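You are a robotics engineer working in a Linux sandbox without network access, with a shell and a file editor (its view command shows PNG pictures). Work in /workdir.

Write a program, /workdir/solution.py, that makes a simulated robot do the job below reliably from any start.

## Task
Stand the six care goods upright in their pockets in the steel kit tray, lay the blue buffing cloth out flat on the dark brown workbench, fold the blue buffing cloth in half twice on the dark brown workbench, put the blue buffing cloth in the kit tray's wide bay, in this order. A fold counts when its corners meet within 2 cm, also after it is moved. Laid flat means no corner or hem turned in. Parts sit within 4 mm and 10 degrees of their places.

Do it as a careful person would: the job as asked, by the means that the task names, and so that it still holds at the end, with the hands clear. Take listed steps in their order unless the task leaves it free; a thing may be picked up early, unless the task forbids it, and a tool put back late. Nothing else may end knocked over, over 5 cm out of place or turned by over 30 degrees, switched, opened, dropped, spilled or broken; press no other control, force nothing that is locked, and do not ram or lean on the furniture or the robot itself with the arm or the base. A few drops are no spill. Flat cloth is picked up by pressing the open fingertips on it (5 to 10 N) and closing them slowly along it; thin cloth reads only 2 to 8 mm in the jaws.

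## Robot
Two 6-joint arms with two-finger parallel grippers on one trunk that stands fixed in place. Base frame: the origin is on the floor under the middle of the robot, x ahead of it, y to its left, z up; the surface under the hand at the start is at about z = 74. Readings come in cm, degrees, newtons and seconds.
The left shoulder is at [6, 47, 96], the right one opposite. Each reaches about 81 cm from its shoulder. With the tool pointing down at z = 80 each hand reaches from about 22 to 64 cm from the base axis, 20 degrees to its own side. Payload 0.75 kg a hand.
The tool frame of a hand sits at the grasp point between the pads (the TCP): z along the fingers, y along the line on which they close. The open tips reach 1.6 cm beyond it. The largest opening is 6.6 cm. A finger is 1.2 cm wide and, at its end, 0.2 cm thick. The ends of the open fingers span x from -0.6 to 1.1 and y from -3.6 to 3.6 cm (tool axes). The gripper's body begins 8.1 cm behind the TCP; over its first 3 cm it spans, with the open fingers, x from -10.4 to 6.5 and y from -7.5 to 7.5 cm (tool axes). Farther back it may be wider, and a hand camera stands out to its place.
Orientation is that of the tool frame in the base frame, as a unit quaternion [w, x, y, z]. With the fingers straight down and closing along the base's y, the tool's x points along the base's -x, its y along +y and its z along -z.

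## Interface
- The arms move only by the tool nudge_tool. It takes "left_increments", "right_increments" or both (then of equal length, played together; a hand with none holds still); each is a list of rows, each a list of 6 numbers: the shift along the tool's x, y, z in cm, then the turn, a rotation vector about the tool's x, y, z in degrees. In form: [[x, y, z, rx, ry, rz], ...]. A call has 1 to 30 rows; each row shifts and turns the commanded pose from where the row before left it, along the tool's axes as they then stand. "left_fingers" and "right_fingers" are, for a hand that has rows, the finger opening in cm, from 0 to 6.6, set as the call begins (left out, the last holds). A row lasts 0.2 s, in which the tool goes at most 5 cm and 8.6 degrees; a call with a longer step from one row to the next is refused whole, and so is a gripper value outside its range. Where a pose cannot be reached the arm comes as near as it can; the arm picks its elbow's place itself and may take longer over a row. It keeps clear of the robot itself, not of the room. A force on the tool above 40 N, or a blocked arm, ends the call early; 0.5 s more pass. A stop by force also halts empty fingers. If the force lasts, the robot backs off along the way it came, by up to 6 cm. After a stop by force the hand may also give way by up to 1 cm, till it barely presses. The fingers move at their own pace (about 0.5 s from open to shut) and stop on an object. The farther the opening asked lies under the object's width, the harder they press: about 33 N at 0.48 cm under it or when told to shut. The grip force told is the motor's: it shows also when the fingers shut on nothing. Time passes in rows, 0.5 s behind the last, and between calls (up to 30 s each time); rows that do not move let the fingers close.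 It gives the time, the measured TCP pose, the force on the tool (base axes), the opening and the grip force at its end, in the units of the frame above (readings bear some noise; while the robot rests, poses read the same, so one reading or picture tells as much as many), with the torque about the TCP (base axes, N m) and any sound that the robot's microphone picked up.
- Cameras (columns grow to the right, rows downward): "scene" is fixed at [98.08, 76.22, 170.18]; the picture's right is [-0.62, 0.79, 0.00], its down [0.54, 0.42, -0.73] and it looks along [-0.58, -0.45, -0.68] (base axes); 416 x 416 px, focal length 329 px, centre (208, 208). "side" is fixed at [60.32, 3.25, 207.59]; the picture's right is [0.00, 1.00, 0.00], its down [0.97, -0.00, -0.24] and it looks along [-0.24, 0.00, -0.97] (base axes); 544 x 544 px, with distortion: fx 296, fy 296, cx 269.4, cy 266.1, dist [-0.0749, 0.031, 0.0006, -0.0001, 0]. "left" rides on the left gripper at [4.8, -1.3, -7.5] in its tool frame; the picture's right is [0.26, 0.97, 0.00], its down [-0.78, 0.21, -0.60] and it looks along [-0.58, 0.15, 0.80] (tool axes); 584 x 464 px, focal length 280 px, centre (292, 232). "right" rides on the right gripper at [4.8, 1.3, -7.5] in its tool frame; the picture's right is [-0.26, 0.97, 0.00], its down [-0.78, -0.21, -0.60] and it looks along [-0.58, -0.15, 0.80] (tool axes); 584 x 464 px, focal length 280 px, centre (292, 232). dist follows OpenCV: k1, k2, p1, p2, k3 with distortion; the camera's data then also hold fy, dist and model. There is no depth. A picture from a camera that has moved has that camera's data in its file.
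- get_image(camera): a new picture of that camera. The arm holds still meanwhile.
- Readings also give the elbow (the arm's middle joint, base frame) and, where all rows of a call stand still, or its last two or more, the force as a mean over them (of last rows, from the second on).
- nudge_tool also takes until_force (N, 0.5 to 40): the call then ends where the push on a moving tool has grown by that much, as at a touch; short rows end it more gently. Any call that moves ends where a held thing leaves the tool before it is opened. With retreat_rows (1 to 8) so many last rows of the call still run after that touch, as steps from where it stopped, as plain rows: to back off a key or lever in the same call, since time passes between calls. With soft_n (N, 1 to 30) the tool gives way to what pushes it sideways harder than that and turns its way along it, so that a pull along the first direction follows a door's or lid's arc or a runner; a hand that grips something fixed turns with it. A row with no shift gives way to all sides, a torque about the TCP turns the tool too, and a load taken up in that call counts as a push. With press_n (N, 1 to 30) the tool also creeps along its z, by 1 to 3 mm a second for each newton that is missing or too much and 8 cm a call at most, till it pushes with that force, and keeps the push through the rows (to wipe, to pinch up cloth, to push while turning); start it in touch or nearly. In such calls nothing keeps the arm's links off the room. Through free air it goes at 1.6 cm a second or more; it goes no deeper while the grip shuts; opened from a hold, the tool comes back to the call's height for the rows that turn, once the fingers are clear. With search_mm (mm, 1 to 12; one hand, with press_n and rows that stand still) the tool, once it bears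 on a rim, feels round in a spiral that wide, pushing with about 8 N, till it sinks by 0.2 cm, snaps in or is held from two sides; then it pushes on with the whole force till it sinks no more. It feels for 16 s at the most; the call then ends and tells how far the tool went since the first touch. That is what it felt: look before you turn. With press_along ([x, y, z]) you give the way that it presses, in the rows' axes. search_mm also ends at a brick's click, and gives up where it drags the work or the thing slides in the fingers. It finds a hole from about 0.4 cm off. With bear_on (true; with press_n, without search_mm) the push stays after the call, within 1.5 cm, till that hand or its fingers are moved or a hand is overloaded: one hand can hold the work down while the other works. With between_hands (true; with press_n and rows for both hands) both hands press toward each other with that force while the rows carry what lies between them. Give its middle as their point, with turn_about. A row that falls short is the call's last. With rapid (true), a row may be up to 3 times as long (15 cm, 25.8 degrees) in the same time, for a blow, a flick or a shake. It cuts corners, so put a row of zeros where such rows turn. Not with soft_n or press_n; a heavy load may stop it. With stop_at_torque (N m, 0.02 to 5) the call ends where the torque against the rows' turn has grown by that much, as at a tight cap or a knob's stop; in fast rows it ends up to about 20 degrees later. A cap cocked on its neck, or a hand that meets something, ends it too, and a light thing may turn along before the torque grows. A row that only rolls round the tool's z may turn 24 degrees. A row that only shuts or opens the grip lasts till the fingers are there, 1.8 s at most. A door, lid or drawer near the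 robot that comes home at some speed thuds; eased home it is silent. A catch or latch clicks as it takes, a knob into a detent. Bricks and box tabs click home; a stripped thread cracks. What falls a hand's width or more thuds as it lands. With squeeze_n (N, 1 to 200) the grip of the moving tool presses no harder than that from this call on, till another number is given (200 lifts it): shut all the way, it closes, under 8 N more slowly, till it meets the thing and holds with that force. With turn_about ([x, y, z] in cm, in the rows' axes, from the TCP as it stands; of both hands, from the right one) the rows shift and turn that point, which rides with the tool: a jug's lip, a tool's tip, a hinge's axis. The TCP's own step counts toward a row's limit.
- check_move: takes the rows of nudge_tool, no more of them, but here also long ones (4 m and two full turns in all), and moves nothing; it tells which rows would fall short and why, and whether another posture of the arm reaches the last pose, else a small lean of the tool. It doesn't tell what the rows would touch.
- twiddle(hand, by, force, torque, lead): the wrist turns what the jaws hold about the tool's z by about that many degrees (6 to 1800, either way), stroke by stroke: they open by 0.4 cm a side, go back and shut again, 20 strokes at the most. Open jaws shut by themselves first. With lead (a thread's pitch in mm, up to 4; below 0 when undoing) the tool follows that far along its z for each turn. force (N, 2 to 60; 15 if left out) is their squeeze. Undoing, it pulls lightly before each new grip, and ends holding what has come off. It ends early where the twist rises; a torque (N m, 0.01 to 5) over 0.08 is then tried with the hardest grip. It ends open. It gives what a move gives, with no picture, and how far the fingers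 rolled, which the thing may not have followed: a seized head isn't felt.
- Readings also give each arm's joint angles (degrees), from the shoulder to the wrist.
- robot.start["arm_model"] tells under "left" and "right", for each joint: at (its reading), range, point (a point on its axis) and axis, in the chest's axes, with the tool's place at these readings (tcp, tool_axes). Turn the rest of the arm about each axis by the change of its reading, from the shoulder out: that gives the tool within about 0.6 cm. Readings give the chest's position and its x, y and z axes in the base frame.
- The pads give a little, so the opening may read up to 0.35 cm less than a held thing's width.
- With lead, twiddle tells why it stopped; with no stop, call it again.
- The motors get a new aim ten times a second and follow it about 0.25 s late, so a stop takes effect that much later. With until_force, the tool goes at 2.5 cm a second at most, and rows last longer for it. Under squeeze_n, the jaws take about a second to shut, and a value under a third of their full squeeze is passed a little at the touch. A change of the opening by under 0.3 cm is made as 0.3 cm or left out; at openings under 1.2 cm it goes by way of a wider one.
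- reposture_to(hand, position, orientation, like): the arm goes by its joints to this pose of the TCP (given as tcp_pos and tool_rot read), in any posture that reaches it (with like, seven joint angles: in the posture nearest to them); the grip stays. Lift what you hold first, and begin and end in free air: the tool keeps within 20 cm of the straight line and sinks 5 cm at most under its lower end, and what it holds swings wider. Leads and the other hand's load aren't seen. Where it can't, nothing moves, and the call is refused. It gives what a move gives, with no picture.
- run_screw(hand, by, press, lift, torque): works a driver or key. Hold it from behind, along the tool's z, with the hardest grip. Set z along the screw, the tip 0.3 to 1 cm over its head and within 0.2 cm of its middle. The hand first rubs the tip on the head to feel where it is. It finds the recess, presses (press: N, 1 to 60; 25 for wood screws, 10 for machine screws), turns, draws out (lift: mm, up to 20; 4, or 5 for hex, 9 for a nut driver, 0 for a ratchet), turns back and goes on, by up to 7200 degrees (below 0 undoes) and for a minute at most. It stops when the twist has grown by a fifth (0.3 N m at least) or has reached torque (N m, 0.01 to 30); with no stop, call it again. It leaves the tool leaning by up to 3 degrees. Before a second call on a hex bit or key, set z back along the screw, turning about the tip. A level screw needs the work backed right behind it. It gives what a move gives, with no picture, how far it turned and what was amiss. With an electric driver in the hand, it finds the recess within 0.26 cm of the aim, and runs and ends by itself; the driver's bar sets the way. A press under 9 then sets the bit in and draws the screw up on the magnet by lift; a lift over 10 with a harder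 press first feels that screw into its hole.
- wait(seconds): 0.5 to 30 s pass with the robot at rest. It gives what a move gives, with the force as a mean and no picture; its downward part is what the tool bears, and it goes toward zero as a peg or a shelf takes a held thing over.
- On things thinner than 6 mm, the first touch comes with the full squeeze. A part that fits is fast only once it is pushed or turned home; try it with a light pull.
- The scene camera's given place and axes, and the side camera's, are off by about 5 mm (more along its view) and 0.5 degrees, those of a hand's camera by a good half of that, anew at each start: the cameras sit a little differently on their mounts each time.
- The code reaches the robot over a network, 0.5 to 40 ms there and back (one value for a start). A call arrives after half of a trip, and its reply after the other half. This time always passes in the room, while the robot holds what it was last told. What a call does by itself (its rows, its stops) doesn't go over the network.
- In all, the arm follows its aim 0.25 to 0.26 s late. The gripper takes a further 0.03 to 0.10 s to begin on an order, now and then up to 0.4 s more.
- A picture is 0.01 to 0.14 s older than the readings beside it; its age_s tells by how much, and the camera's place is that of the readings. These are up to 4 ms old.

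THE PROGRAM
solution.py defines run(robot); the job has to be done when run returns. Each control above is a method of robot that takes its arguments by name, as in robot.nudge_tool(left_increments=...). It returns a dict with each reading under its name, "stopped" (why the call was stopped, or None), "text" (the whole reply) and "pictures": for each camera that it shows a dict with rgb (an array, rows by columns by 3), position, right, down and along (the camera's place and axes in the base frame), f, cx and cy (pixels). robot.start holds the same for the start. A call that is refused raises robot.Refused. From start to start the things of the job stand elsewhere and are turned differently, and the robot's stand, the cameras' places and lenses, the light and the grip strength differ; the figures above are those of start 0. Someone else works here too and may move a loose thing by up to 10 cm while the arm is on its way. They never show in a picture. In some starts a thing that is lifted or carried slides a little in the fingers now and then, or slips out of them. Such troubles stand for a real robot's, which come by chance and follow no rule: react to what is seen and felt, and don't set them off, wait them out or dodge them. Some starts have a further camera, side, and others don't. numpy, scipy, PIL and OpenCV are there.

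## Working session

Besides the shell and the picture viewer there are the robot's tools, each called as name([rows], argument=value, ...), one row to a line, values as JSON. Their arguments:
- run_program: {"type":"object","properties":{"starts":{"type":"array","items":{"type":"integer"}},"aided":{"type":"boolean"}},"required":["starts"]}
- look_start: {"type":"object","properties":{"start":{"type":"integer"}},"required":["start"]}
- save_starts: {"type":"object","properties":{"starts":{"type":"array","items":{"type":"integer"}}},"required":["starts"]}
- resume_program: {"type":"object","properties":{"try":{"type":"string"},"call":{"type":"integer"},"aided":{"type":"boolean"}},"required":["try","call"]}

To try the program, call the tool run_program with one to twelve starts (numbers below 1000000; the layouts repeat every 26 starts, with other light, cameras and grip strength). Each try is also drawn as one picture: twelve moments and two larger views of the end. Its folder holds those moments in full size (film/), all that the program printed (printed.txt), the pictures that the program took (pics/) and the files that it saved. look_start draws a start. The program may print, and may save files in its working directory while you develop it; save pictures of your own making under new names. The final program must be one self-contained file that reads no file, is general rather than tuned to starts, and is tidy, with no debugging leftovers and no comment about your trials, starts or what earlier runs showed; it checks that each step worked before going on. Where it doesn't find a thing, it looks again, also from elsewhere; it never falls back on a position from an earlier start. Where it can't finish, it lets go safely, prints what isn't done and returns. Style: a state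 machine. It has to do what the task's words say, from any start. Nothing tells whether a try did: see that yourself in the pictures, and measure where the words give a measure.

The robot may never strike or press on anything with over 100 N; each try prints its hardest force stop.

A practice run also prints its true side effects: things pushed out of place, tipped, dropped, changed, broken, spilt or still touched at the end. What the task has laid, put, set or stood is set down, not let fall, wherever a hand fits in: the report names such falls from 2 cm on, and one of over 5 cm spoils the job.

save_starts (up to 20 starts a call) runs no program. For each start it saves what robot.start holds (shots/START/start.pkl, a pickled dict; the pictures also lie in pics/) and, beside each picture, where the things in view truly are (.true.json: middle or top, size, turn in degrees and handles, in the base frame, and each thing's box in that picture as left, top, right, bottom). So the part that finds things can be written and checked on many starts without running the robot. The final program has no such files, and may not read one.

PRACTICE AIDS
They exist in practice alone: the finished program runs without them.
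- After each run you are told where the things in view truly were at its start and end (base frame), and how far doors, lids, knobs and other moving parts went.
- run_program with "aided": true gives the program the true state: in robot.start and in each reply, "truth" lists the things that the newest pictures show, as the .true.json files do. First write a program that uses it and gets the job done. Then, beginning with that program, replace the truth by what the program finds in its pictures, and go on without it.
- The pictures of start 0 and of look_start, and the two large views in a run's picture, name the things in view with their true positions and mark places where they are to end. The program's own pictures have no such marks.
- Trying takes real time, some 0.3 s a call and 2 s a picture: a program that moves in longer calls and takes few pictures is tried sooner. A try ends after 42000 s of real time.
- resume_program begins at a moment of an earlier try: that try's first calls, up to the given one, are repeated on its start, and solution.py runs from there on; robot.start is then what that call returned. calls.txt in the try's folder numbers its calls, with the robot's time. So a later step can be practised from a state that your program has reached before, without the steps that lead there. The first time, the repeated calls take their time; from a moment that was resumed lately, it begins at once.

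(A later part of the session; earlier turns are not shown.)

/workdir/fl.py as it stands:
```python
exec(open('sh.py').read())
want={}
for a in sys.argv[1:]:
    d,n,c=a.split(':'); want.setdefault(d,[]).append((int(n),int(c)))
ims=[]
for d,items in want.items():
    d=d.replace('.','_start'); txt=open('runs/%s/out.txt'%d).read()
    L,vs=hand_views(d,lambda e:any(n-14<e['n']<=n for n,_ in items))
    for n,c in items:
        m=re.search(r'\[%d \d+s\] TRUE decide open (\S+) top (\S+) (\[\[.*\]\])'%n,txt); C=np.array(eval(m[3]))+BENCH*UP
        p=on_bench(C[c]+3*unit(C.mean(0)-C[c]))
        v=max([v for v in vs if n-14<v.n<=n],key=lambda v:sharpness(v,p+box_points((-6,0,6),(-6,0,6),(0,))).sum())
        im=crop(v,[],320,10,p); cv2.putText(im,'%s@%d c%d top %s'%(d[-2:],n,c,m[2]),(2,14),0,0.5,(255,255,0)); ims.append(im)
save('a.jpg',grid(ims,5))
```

View /workdir/v/a.jpg

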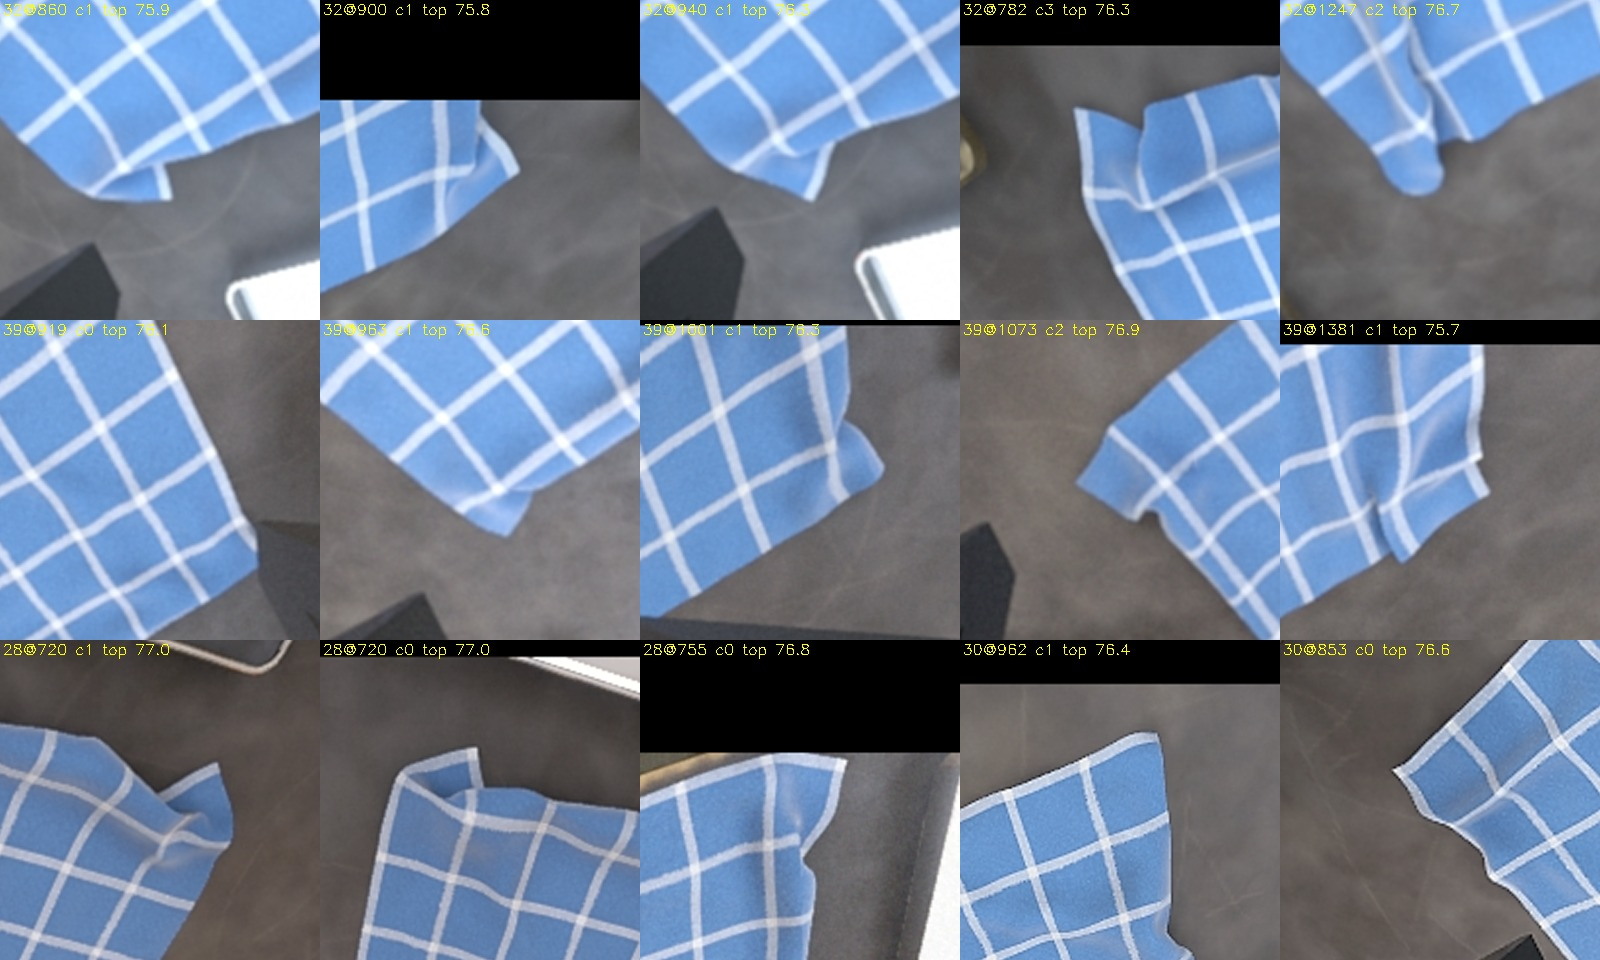

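```bash
cd /workdir
grep -n -A14 "def white_line" bak/src_178/g_sheet.py; grep -n -B3 -A6 "white_line" bak/src_178/[hk]_*.py | head -50; for d in runs/17[0459]_start*; do echo == $d; awk '/FOLD1/{p=1} p{print} /VERDICT/{p=0}' $d/out.txt | grep -E "FOLD1|line|TRUE decide|shape" | sed 's/array//g; s/  */ /g; s/FOLD1.*lay/lay/; s/gaps \[ *\([0-9.]*\) \([0-9.]*\).*/gaps \1 \2/; s/TRUE decide open//; s/^\[[0-9]* [0-9]*s\]//' | awk '/shape/{if(s)next; s=1} /lay/{s=0; printf "\n"} {printf "%s |",$0}' | cut -c1-290; echo; done
```

```text
60:def white_line(view, point, along):
61-    """The shift from a point to the white line that runs by it in the given direction; none if no line shows."""
62-    across, steps = np.cross(UP, along), np.arange(-2.3, 2.31, 0.1)
63-    points = point + 0.2 * UP + steps[:, None, None] * across + np.arange(-1, 2.5, 0.2)[:, None] * along
64-    redness = np.median(paleness(view, points), axis=1)
65-    peak = over(redness - np.median(redness), 0.5 * (redness.max() - np.median(redness))) * (np.abs(steps - steps[redness.argmax()]) < 0.7)
66-    P('  line %.2f at %.2f' % (redness.max() - np.median(redness), peak @ steps / (peak.sum() + 1e-9)))
67-    return across * (peak @ steps / peak.sum() if peak.max() > 0.08 else 0.0)
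68-
69-
70-Tip = collections.namedtuple("Tip", "place legs flaw")
71-
72-
73-class Sheet:
74-    """The cloth as views show it at some height above the bench, each place taken from the view that shows it best."""
bak/src_178/h_hold.py-258-    def sight(self, sheet, pinch, point, radius, on_line=False):
bak/src_178/h_hold.py-259-        """The same from above a pinch, across it by the white line there if the pinch is to be on one."""
bak/src_178/h_hold.py-260-        view, shift = self.look_for(sheet, pinch.arm, pinch.lookout_joints, point, radius)
bak/src_178/h_hold.py:261:        return shift + white_line(view, pinch.point + shift, unit(pinch.point - point)) if on_line else shift
bak/src_178/h_hold.py-262-
bak/src_178/h_hold.py-263-    def press(self, pinch, opening, force):
bak/src_178/h_hold.py-264-        """Set the fingertips down on the cloth; on the bench, that also tells how high they truly are."""
bak/src_178/h_hold.py-265-        body, arm = self.body, pinch.arm
bak/src_178/h_hold.py-266-        if pinch.joints is None:
bak/src_178/h_hold.py-267-            raise Trouble("the %s hand does not reach the cloth" % arm.side)
== runs/170_start15

== runs/170_start19

 lay [ 37. -23.5] 6 -1 cost 4.4 | line 0.61 at 0.11 | line 0.63 at 0.24 |  0.51 top 76.5 [[45.2, -42.8, 0.1], [42.8, -43.5, 0.1], [41.4, -3.8, 0.1], [41.1, -4.5, 1.8]] gaps 1.9 2.5 | shape [15.34 40.18] [7.84 0.74] |
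 lay [ 37. -23.5] 6 -1 cost 4.4 | line 0.60 at -0.18 | line 0.63 at 0.22 |  0.51 top 76.5 [[45.2, -42.6, 0.1], [42.7, -43.5, 0.1], [40.9, -4.4, 0.1], [41.0, -4.2, 1.7]] gaps 1.6 2.7 | shape [15.42 40.35] [7.7 0.93] |
 lay [ 37. -23.5] 6 -1 cost 4.4 | line 0.62 at 0.44 | line 0.60 at -0.20 |  0.5 top 75.5 [[45.1, -42.7, 0.2], [44.5, -42.8, 0.1], [41.5, -3.5, 0.1], [41.3, -4.5, 1.4]] gaps 0.6 1.7 | shape [15.22 40.14] [7.77 0.74] |

== runs/170_start21

 lay [ 35.5 -23.5] 6 -1 cost 3.1 | line 0.66 at 0.22 | line 0.61 at 0.31 |  0.49 top 76.0 [[45.6, -42.0, 0.1], [40.8, -39.4, 0.1], [41.5, -3.8, 0.7], [41.4, -3.6, 0.9]] gaps 0.3 5.5 | shape [15.12 39.92] [7.97 0.85] |
 lay [ 35.5 -23.5] 6 -1 cost 3.1 | line 0.60 at 0.06 | line 0.64 at 0.10 |  0.51 top 76.5 [[44.9, -42.9, 0.1], [41.6, -43.7, 0.1], [41.1, -4.6, 0.6], [41.3, -3.8, 1.0]] gaps 0.9 3.4 | shape [15.36 40.06] [7.87 0.75] |
 lay [ 35.5 -23.5] 6 -1 cost 3.1 | line 0.60 at -0.09 | line 0.64 at 0.10 |  0.51 top 76.5 [[45.3, -42.8, 0.1], [42.3, -43.1, 0.1], [41.3, -4.5, 0.3], [41.3, -4.0, 0.6]] gaps 0.6 3. | shape [15.79 40.14] [7.7 0.74] |
 lay [ 35.5 -23.5] 6 -1 cost 3.1 | line 0.63 at -0.06 | line 0.62 at 0.59 |  0.5 top 76.1 [[40.6, -2.7, 0.7], [40.2, -4.2, 2.1], [44.8, -42.2, 0.3], [44.4, -41.9, 0.1]] gaps 0.5 2.1 | shape [15.31 39.98] [7.66 1.2 ] |

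== runs/170_start8

 lay [ 35.5 -23.5] 6 -1 cost 3.0 | line 0.62 at 0.24 | line 0.66 at -0.31 |  0.5 top 75.4 [[44.4, -42.4, 0.1], [44.7, -42.3, 0.1], [42.1, -3.2, 0.7], [41.9, -3.4, 0.5]] gaps 0.3 0.3 | shape [15.21 40.91] [7.68 0.63] |

== runs/174_start19

== runs/175_start29

== runs/175_start34

 lay [ 35.5 -23.5] 6 -1 cost 3.0 | line 0.66 at 0.30 | line 0.63 at 0.05 |  0.5 top 76.6 [[45.2, -41.9, 0.2], [45.1, -42.1, 0.1], [41.2, -3.0, 0.1], [41.3, -2.6, 0.6]] gaps 0.2 0.6 | shape [15.58 40.14] [7.71 2.05] |

== runs/175_start45

 lay [ 37. -25.] 6 -1 cost 5.6 | line 0.64 at 0.22 | line 0.63 at -0.18 |  0.51 top 75.6 [[45.5, -44.2, 0.7], [44.9, -43.7, 0.1], [41.1, -4.6, 0.1], [40.7, -6.3, 1.6]] gaps 1. 2.3 | shape [15.12 40.23] [7.8 0.66] |
 lay [ 37. -25.] 6 -1 cost 5.6 | line 0.64 at 0.37 | line 0.62 at -0.07 |  0.5 top 75.6 [[45.5, -44.1, 0.7], [45.2, -43.8, 0.1], [39.9, -4.5, 0.1], [39.7, -6.8, 1.5]] gaps 0.7 2.7 | shape [15.05 40.33] [8.04 1.01] |
 lay [ 37. -25.] 6 -1 cost 5.6 | line 0.63 at 0.12 | line 0.62 at 0.07 |  0.5 top 75.7 [[45.7, -44.0, 0.8], [45.1, -44.0, 0.1], [40.5, -4.8, 0.1], [39.3, -6.9, 1.6]] gaps 0.9 2.8 | shape [14.98 40.71] [8.29 0.57] |

== runs/175_start47

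== runs/179_start38

 lay [ 35.5 -23.5] 6 -1 cost 3.1 | line 0.63 at -0.22 | line 0.63 at 0.27 |  0.52 top 76.9 [[40.1, -2.3, 0.1], [36.9, -3.9, 0.1], [41.5, -43.0, 0.1], [45.9, -41.0, 0.7]] gaps 3.6 4.9 | shape [16.58 40.31] [0.38 0.78 1.53] |
 lay [ 35.5 -23.5] 6 -1 cost 3.1 | line 0.62 at -0.33 | line 0.70 at 0.15 |  0.54 top 76.7 [[41.5, -3.2, 0.1], [36.3, -3.4, 0.2], [41.0, -42.8, 0.1], [44.4, -42.5, 0.7]] gaps 3.5 5.2 | shape [16.28 40.54] [0.57 1.31 0.57] |
 lay [ 35.5 -23.5] 6 -1 cost 3.1 | line 0.63 at -0.34 | line 0.62 at 0.04 |  0.54 top 76.9 [[41.6, -3.8, 0.1], [38.0, -4.0, 0.2], [41.1, -43.4, 0.1], [44.4, -42.9, 0.3]] gaps 3.3 3.6 | shape [16.21 40.53] [0.64 0.71 0.57] |
 lay [ 35.5 -23.5] 6 -1 cost 3.1 | line 0.62 at -0.35 | line 0.63 at 0.13 |  0.54 top 76.1 [[40.6, -3.2, 0.3], [36.7, -5.4, 0.7], [41.1, -43.2, 0.6], [44.5, -42.2, 0.9]] gaps 3.6 4.5 | shape [16.11 40.36] [0.34 0.81 0.74] |
 lay [ 35.5 -23.5] 6 -1 cost 3.1 |  0.98 top 74.9 [[54.9, 11.6, 0.4], [27.2, 12.0, 0.1], [24.6, -26.1, 0.1], [53.1, -27.1, 0.8]] gaps 27.7 28.5 | shape [29.71 40.06] [0.46 0.94 0.57] |
 lay [ 35.5 -23.5] 6 -1 cost 3.1 |  0.99 top 74.8 [[51.3, 15.9, 0.4], [23.5, 15.8, 0.1], [22.0, -22.3, -0.5], [50.4, -22.8, 0.8]] gaps 27.8 28.4 | shape [29.84 39.75] [0.4 1.04 0.76] |

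== runs/179_start44

 lay [ 35.5 -23.5] 6 -1 cost 3.8 | line 0.62 at -0.30 | line 0.62 at -0.02 |  0.49 top 75.8 [[44.8, -42.5, 0.1], [44.9, -42.2, 0.9], [40.9, -3.1, 0.1], [39.7, -3.7, 0.8]] gaps 0.9 1.5 | shape [14.59 40.19] [0.63 0.55 0.46] |

== runs/179_start46

== runs/179_start49

 lay [ 35.5 -23.5] 6 -1 cost 3.0 | line 0.63 at 0.16 | line 0.68 at 0.06 |  0.5 top 75.5 [[40.6, -3.3, 0.1], [40.7, -3.5, 0.2], [45.1, -42.5, 0.7], [44.6, -42.8, 0.1]] gaps 0.2 0.8 | shape [14.98 39.39] [0.5 0.55 0.96] |
```

```bash
cd /workdir && wc -l src/*.py && cat src/k_cloth.py
```

```text
   187 src/a_base.py
   192 src/b_cam.py
   373 src/c_arm.py
   297 src/d_tray.py
    36 src/dev.py
    86 src/dev2.py
   143 src/dev3.py
   239 src/e_goods.py
   359 src/f_plan.py
   201 src/g_sheet.py
   441 src/h_hold.py
   350 src/i_lay.py
   419 src/j_job.py
   392 src/k_cloth.py
  3715 total


CLOTH_STEPS = ["lay the cloth out flat", "fold it in half", "fold it in half again", "put it in the wide bay"]


class ClothJob(Machine):
    """Goes through the cloth's steps, looking at it after each. `done` counts those that hold; a spoilt one sets it back."""

    def __init__(self, job):
        super().__init__()
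        self.job, self.body, self.world = job, job.body, job.world
        self.left, self.right = self.arms = job.body.arms
        self.hands = Hands(job.body, job.calibration)
        self.lookouts, self.sheet, self.done, self.holds, self.last_held = [], None, 0, [None], None
        self.expected = CLOTH_POINTS[::8, ::8][self.world.to_cloth[::8, ::8] < 2]
        self.open_side = self.open_end = np.zeros(3)
        self.missed, self.swept = False, {}

    # looking

    def find_lookouts(self):
        """Joints at which either hand looks down on the bench from high above, each with the view that it would have."""
        for arm in self.arms:
            for x, y, yaw, lean in itertools.product(range(26, 60, 8), range(-25, 66, 10), (0, -90), (0, 18)):
                q = arm.joints_for(Pose((x, y * arm.sign, 106), pointing_down(yaw * arm.sign, lean)), np.zeros(6))
                if q is not None:
                    self.lookouts.append((arm, q, self.hands.outlook(arm, q)))

    def survey(self, wanted):
        """Look from above until the wanted points and the cloth's whole outline are charted. Returns the views."""
        sheet, views = Sheet(self.world), []
        for _ in range(12):
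            groups = [wanted] if sheet.outline is None else [wanted, sheet.outline[::8], sheet.unseen()[::4]]
            points = np.vstack(groups)
            lacking = lambda shown: over(1, shown / 0.013)
            before = lacking(on_chart(sheet.sharpness, points))
            gains = [over(before, lacking(sharpness(view, points))).sum() * (1 - norm(arm.tool.p - view.pose.p) / 200)
                     for arm, _, view in self.lookouts]
            if max(gains) < (0.5 if len(sheet.unseen()) else 2 + 0.02 * len(wanted)):
                break
            arm, q, _ = self.lookouts[int(np.argmax(gains))]
            self.body.park(self.body.other(arm))
            self.body.rise(arm)
            self.body.travel(arm, q, fingers=OPEN)
            views.append(self.body.look(arm))
            sheet.add(views[-1])
        self.sheet = sheet
        return views

    def chart_bench(self):
        """Find the cloth, and where the bench has room for it."""
        if not self.lookouts:
            self.find_lookouts()
        self.job.locate_tray()
        wanted = box_points(np.arange(20, 74, 2.5), np.arange(-58, max(self.world.tray.p[1], 20) + 15 * self.attempts["search"], 2.5), (BENCH,))
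        views = self.survey(wanted)
        if self.sheet.outline is None:
            if not self.attempt("search", 3):
                return None
            return self.chart_bench
        self.world.chart_rim(views)
        self.world.chart_room(views, self.sheet.mask > 0)
        return self.decide

    def inspect(self):
        self.survey(self.expected)
        return self.chart_bench if self.sheet.outline is None else self.decide

    def close_up(self, view, height):
        """The cloth as a single view shows it."""
        sheet = Sheet(self.world, [view], height)
        if sheet.outline is None:
            raise Trouble("the cloth does not lie where it was seen")
        return sheet

    def lies_as(self, size, limits, corner=None):
        """Whether the cloth fills a rectangle of that size, within limits on how it strays."""
        strays = self.sheet.strays(size, corner or self.sheet.corner)
        P('  shape', self.sheet.rectangle()[1], np.round(strays, 2))
        return (strays < limits).all()

    def decide(self):
        """Go on from the last step whose result the bench shows."""
        self.expected = CLOTH_POINTS[::8, ::8][self.sheet.depth[::8, ::8] > -1]
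        CLOTH('decide')
        SHOW(self)
        if self.done == 2 and self.lies_as(vec(WIDTH / 2, LENGTH), (1.5, 1.5, 2.8)) and self.creased_evenly():
            return self.fold_again
        if self.done == 3 and self.lies_as(vec(WIDTH / 2, LENGTH / 2), (1.8, 2.0, 2.5)):
            return self.stow
        self.done = 0
        if self.lies_as(vec(WIDTH, LENGTH), (1.4, 5.2, 1.3), self.sheet.hems_meet):
            return self.groom
        if self.open_end.any():
            return self.pull
        return self.turn_over if self.holds[-2:] == ["again"] * 2 and self.sheet.area > 0.88 * LENGTH * WIDTH else self.spread

    def creased_evenly(self):
        """Whether the strip's crease lies on the cloth's middle line at both ends, so that its layers are equally wide."""
        frame = self.sheet.rectangle()[0]
        far = np.sign(frame.R[:, 0] @ self.open_side)
        return all([self.sheet.creased_on_line(self.sheet.corner(-far, left)[0], far * frame.R[:, 0], -left * frame.R[:, 1]) for left in (-1, 1)])

    def expect(self, lay, depth, length):
        self.expected = lay.frame.apply(box_points(*[np.arange(-size / 2, size / 2, 2.0) for size in (depth, length)], (0,)))

    def make_room(self, state):
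        """The hands cannot go on where the cloth lies: begin again with `state`, and shun that place."""
        P('TROUBLE cramped', self.sheet.rectangle()[0].p)
        self.world.cramped.append(self.sheet.rectangle()[0].p)
        self.done = 0
        return state

    # laying it flat

    def take(self, carry, marks, radius, aside=0.0):
        """Pinch the cloth with each hand in turn, after a close look at it round a mark. Returns the carry as it is held."""
        pinches, self.swept = {}, {}
        order = sorted(zip(carry.pinches, marks), key=lambda pair: norm(pair[0].arm.tool.p - pair[0].point))
        self.body.park(self.body.other(order[0][0].arm))
        for pinch, mark in order:
            shift = self.hands.sight(self.sheet, pinch, mark, radius) + aside
            pinches[pinch.arm] = self.hands.pinch(pinch.shifted(shift), (carry.middle if carry.behind is None else carry.behind) - pinch.point)
        return Carry([pinches[arm] for arm in carry.arms], carry.behind)

    def spread(self):
        """Take the cloth by a long hem if one shows, else by its far ends, and lay it out.

        The same hold would leave the same flaws, so it changes from round to round."""
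        if not self.attempt("spread", 120):
            return None
        world, sheet = self.world, self.sheet
        share, last = sheet.area / (LENGTH * WIDTH), self.holds[-1]
        doubtful = 6.5 if share > 0.62 else {"ends": 6.5, "hem": 3}.get(last, 5) if share > 0.36 else 0
        doubtful *= self.holds[-5:] != ["hem"] * 5
        hems = [entry for entry in long_hems(sheet, None if last in ("corner", "ends") else self.last_held)
                if entry[0] < doubtful + 4 * (share > 0.85)][:3]
        P('SPREAD area %.2f' % share, [(round(d, 1), a[:2].round(), b[:2].round()) for d, a, b in hems[:3]])
        drawn_out = last == "corner" or last != "ends" and norm(np.subtract(*far_ends(sheet))) > 42
        if not hems and not drawn_out:
            return self.pull
        plan = next(filter(None, (plan_spreading(world, self.arms, sheet, ends, True) for _, *ends in hems)), None)
        hold = "ends" if plan is None else "again" if share > 0.88 else "hem"
        if hems and plan is None:
            self.make_room(None)
        plan = plan or plan_spreading(world, self.arms, sheet, far_ends(sheet), False)
        return self.make_room(self.pull) if plan is None else self.lay_out(plan, hold)

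    def turn_over(self):
        """Lay the cloth with its other face up. What curls downward tucks under at each landing; turned up, it opens."""
        if not self.attempt("spread", 120):
            return None
        plans = (plan_spreading(self.world, self.arms, self.sheet, ends, True, True) for doubt, *ends in long_hems(self.sheet, None)[:3] if doubt < 9)
        plan = next(filter(None, plans), None)
        return self.spread if plan is None else self.lay_out(plan, "over")

    def lay_out(self, plan, hold):
        """Take the cloth in both hands, stretch it and lay it down trailing."""
        hands, lay = self.hands, plan.lay
        P(' plan', plan.ends[0][:2], plan.ends[1][:2], [(p.point[:2], round(p.yaw), p.lean) for p in plan.carry.pinches], 'lay', lay.frame.p[:2], round(heading(lay.frame.R[:, 0])), lay.way, 'hang', lay.hang, 'cost %.1f' % lay.cost, hold)
        carry = self.take(plan.carry, plan.ends, 6.0)
        self.open_side = np.zeros(3)
        self.expect(lay, lay.hang + 2, plan.most + 3)
        hands.carry(carry, lay.lifting(carry, plan.least))
        span = hands.stretch(carry, 1.2 if plan.most - plan.least < 10 else 2.2, plan.most)
        hands.carry(carry, [carry.station + vec(0, 0, 0, 0, span - carry.station[4])])
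        self.body.wait(1.0)
        self.holds.append(hold)
        self.last_held = lay.frame.apply((lay.end, 0, 0))
        *lowering, landing = lay.lowering(carry, span)
        if hold == "over":
            hands.carry(carry, lowering + [landing + vec(0, 0, 0.8, 0, 0)], 2.0)
        else:
            hands.carry(carry, lowering, 2.0)
            hands.iron(lay.ironing(carry, span))
        hands.let_go(carry, 4.5)
        return self.inspect

    def pull(self):
        """Take the cloth by a corner, to draw it out."""
        if not self.attempt("pull", 50):
            return None
        sheet = self.sheet
        middle = sheet.outline.mean(0)
        places = sorted(sheet.true_corners(), key=lambda place: (middle - place) @ (self.open_side + self.open_end))
        self.open_side = self.open_end = np.zeros(3)
        found = Drawing(self.world, self.arms).hold_for(sheet, places + far_ends(sheet) + [middle])
        if found is None:
            raise Trouble("neither hand reaches the cloth")
        place, carry = found
        P('PULL', place[:2], carry.arms[0].side, round(carry.pinches[0].yaw))
        return self.draw_out(self.take(carry, [place], 6.0))

    def draw_out(self, carry):
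        """Lay the cloth that hangs from one hand out long on the open bench."""
        hands, lay = self.hands, Drawing(self.world, self.arms).lay_for(carry)
        if lay is None:
            raise Trouble("there is no room to draw the cloth out")
        self.expect(lay, 48, 24)
        hands.carry(carry, high_lifting(carry, lay))
        self.holds.append("corner")
        hands.carry(carry, lay.lowering(carry, 0)[:-1], 2.0)
        hands.iron(lay.ironing(carry, 0))
        hands.let_go(carry, 4.5)
        return self.inspect

    def groom(self):
        """Look closely at each corner, and sweep out those that are turned in. One that stays so is tucked under."""
        frame, worst = self.sheet.rectangle()[0], 0.0
        for arm, far in itertools.product(sorted(self.arms, key=lambda arm: norm(arm.tool.p - frame.p)), (1, -1)):
            corner, ways = self.sheet.hems_meet(far, arm.sign)[0], -(frame.R[:, :2] * (far, arm.sign)).T
            view, shift = self.hands.glance(self.sheet, arm, corner, ways[0], -ways[1])
            corner, missing = self.close_up(view, 0.15).turned_in(corner + shift, ways)
            P('  corner', arm.side, far, 'missing %.2f' % missing); LOG[-1].update(tag='set', at=corner + 3 * unit(ways.sum(0)), note='%.1f' % missing)
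            worst = max(worst, missing)
            if 0.85 < missing < self.swept.get((arm, far), np.inf) - 0.4:
                self.swept[arm, far] = missing
                plan = plan_sweeping(self.world, (arm, self.body.other(arm)), self.sheet, corner, unit(ways.sum(0)), missing)
                if plan:
                    return self.sweep(*plan)
        if worst > 1.15:
            return self.turn_over
        CLOTH('groomed')
        self.done, self.holds = 1, [None]
        return self.fold_once

    def sweep(self, stroke, pin):
        P('SWEEP', stroke[0].point[:2], stroke[-1].point[:2], stroke[0].lean, 'pin', pin.point[:2], pin.lean)
        self.hands.set_down_on(stroke[0], 0.6)
        self.hands.set_down_on(pin, SPREAD)
        self.hands.slide([pin], None, 9)
        self.hands.stroke(stroke, 2.5)
        self.hands.stroke([pin], 4)
        return self.inspect

    # folding it and putting it away

    def fold_once(self):
        """Lift the cloth by the middles of its short hems, so that its halves hang together, and lay it down as a strip.

        The half that ends beneath also makes the crease's loop, so it gets a little more of the width."""
        if not self.attempt("first fold", 25):
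            return None
        plan = plan_first_fold(self.world, self.arms, self.sheet)
        if plan is None:
            return self.make_room(self.spread)
        middles, carry, lay = plan
        P('FOLD1', [(p.point[:2], round(p.yaw), p.lean) for p in carry.pinches], 'lay', lay.frame.p[:2], round(heading(lay.frame.R[:, 0])), lay.way, 'cost %.1f' % lay.cost)
        carry = self.take(carry, middles, 17.0, -V.get('aside', 0.85) * lay.way * self.sheet.rectangle()[0].R[:, 0])
        span = carry.station[4]
        self.expect(lay, WIDTH / 2 + 3, LENGTH + 3)
        self.hands.carry(carry, lay.lifting(carry, span))
        self.body.wait(1.0)
        self.hands.carry(carry, lay.lowering(carry, span), 2.0)
        self.hands.let_go(carry, 3.0)
        self.done = 2
        self.last_held = lay.frame.apply((lay.end, 0, 0))
        self.open_side = -lay.way * lay.frame.R[:, 0]
        return self.inspect

    def fold_again(self):
        """Take the strip's right end by its faces and turn it over onto the left end."""
        if not self.attempt("second fold", 40):
            return None
        body, sheet, arm = self.body, self.sheet, self.right
        frame = sheet.rectangle()[0]
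        far = np.sign(frame.R[:, 0] @ self.open_side)
        side, corners = far * frame.R[:, 0], [sheet.corner(far, left)[0] for left in (-1, 1)]
        grip = plan_second_fold(self.world, arm, corners, side)
        if grip is None:
            return self.make_room(self.spread)
        P('FOLD2', corners[0][:2], corners[1][:2], grip.facing, grip.askew, grip.stroke.lean)
        target = corners[1], -grip.inward, side
        view, shift = self.hands.glance(sheet, arm, *target)
        LOG[-1]['tag'] = 'before'
        layers = Sheet(self.world, [view], 0.35).layer_corners(*target)
        grip = self.hands.take_by_faces(sheet, grip, 0.12)
        self.done, self.open_end = 0, grip.inward
        self.hands.lay_down(arm, *folding_over(grip, corners[1] + shift))
        self.expected = self.expected[(self.expected - frame.p) @ grip.inward > -2]
        layers += Sheet(self.world, [self.hands.look_from(arm, view.q)], 0.6).layer_corners(*target)
        LOG[-1]['tag'] = 'after'
        P('FOLD2 gap %.1f' % spatial.distance.pdist(layers).max(), 'over %.1f' % ((layers[3] - layers[1]) @ grip.inward))
        CLOTH('free', grip)
        if spatial.distance.pdist(layers).max() < V.get('gap2', 9):
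            self.done = 3
        return self.inspect

    def open_corner(self):
        """The folded cloth's open corner, the direction from its open end inward, and that toward its open side."""
        frame = self.sheet.rectangle()[0]
        far, left = np.sign(frame.R[:, 0] @ self.open_side), np.sign(frame.R[:, 1] @ self.open_end)
        return self.sheet.corner(far, left)[0], -left * frame.R[:, 1], far * frame.R[:, 0]

    def stow(self):
        """Take the folded cloth by its faces near its open corner and lay it in the bay."""
        if not self.attempt("stow", 60):
            return None
        body, hands, arm = self.body, self.hands, self.left
        self.job.locate_tray()
        found = plan_stowing_cloth(self.world, self.arms, *self.open_corner(), (5.9, 5.5, 5.1)[self.attempts["stow"] % 3])
        if found is None or self.attempts["stow"] % 4 == 0 and self.missed:
            self.missed = False
            return self.drag
        grip, plan = found
        P('STOW', grip.corner[:2], grip.facing, grip.askew, grip.stroker.side, grip.stroke.lean, 'chi', np.cross(grip.side, grip.inward)[2])
        self.missed = True
        grip = hands.take_by_faces(self.sheet, grip, 0.335)
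        self.missed, self.done = False, 0
        body.move(arm, plan.carrying, 2.5, free=False)
        body.wait(1.0)
        P('  opening', arm.opening)
        CLOTH('hang')
        hands.lay_down(arm, plan.laying, plan.leaving)
        CLOTH('down')
        self.open_side, self.open_end = (about_z(plan.spin) @ way for way in (self.open_side, self.open_end))
        return self.check_bay

    def drag(self):
        """Slide the folded cloth over the bench to where the hands have room to take it."""
        pinches = plan_dragging(self.world, self.arms, *self.open_corner())
        if pinches is None:
            return self.make_room(self.pull)
        first, last = pinches[0], pinches[-1]
        P('DRAG', first.arm.side, first.point[:2], last.point[:2], round(last.yaw - first.yaw))
        self.body.park(self.body.other(first.arm))
        self.hands.set_down_on(first, OPEN)
        self.hands.stroke(pinches, 4)
        spin = about_z(last.yaw - first.yaw)
        self.open_side, self.open_end = spin @ self.open_side, spin @ self.open_end
        self.expected = last.point + (self.expected - first.point) @ spin.T
        return self.inspect

    def check_bay(self):
        """The job is done if the cloth lies within the bay with its corners together."""
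        self.job.locate_tray()
        tray = self.world.tray
        points = tray.apply(box_points(BAY + np.linspace(-10, 10, 7), np.linspace(-12, 12, 7), (FLOOR,)))
        self.expected = points
        self.sheet = Sheet(self.world, [self.hands.look_from(self.left, self.hands.overlook(self.left, points, 87))], 1.2)
        LOG[-1]['tag'] = 'bay'
        CLOTH('FINAL')
        if self.sheet.outline is None:
            return self.inspect
        beyond = np.abs(tray.local(self.sheet.outline)[:, :2] - (BAY, 0)) - (BAY - STRIP_EDGE, TRAY_HALF[1])
        layers = self.sheet.layer_corners(*self.open_corner())
        P('BAY beyond', beyond.max(0), 'gap %.1f' % norm(np.subtract(*layers)))
        EXTRA(self, self.open_corner()[0] + UP)
        if beyond.max() < 0.8 and self.lies_as(vec(WIDTH / 2, LENGTH / 2), (2.0, 2.0, 2.5)) and norm(np.subtract(*layers)) < 1.8 and not OPT.get('again'):
            self.done = 4
            return None
        return self.inspect

    # when a step fails

    def recover(self, state):
        if self.attempt("trouble", 60):
            return self.back_off
        return None if state == self.hands.put_back else self.hands.put_back

    def back_off(self):
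        """Lay down what the hands still hold, and look again."""
        body, hands = self.body, self.hands
        holders = [arm for arm in self.arms if hands.holding(arm)]
        pinch = hands.pinches.pop(holders[0], None) if len(holders) == 1 else None
        if pinch and pinch.arm.tool.p[2] > BENCH + 12:
            free = body.other(pinch.arm)
            with contextlib.suppress(Slip):
                body.set_fingers([free], OPEN)
            body.park(free)
            carry = Carry([pinch], pinch.point - vec(0, 20 * pinch.arm.sign, 0))
            carry.station[2] = BENCH + 38
            return self.draw_out(carry)
        hands.put_back()
        return self.inspect

    def undone(self):
        return CLOTH_STEPS[self.done:]


def run(robot):
    goods = Job(robot)
    goods.run(goods.wake)
    cloth_undone = CLOTH_STEPS
    if goods.calibrated(goods.right):
        cloth = ClothJob(goods)
        cloth.run(cloth.chart_bench)
        cloth_undone = cloth.undone()
        goods.run(goods.survey)
    goods.run(goods.withdraw)
    undone = goods.undone() + cloth_undone
    print("Not done: %s." % "; ".join(undone) if undone else "The job is done.")
```

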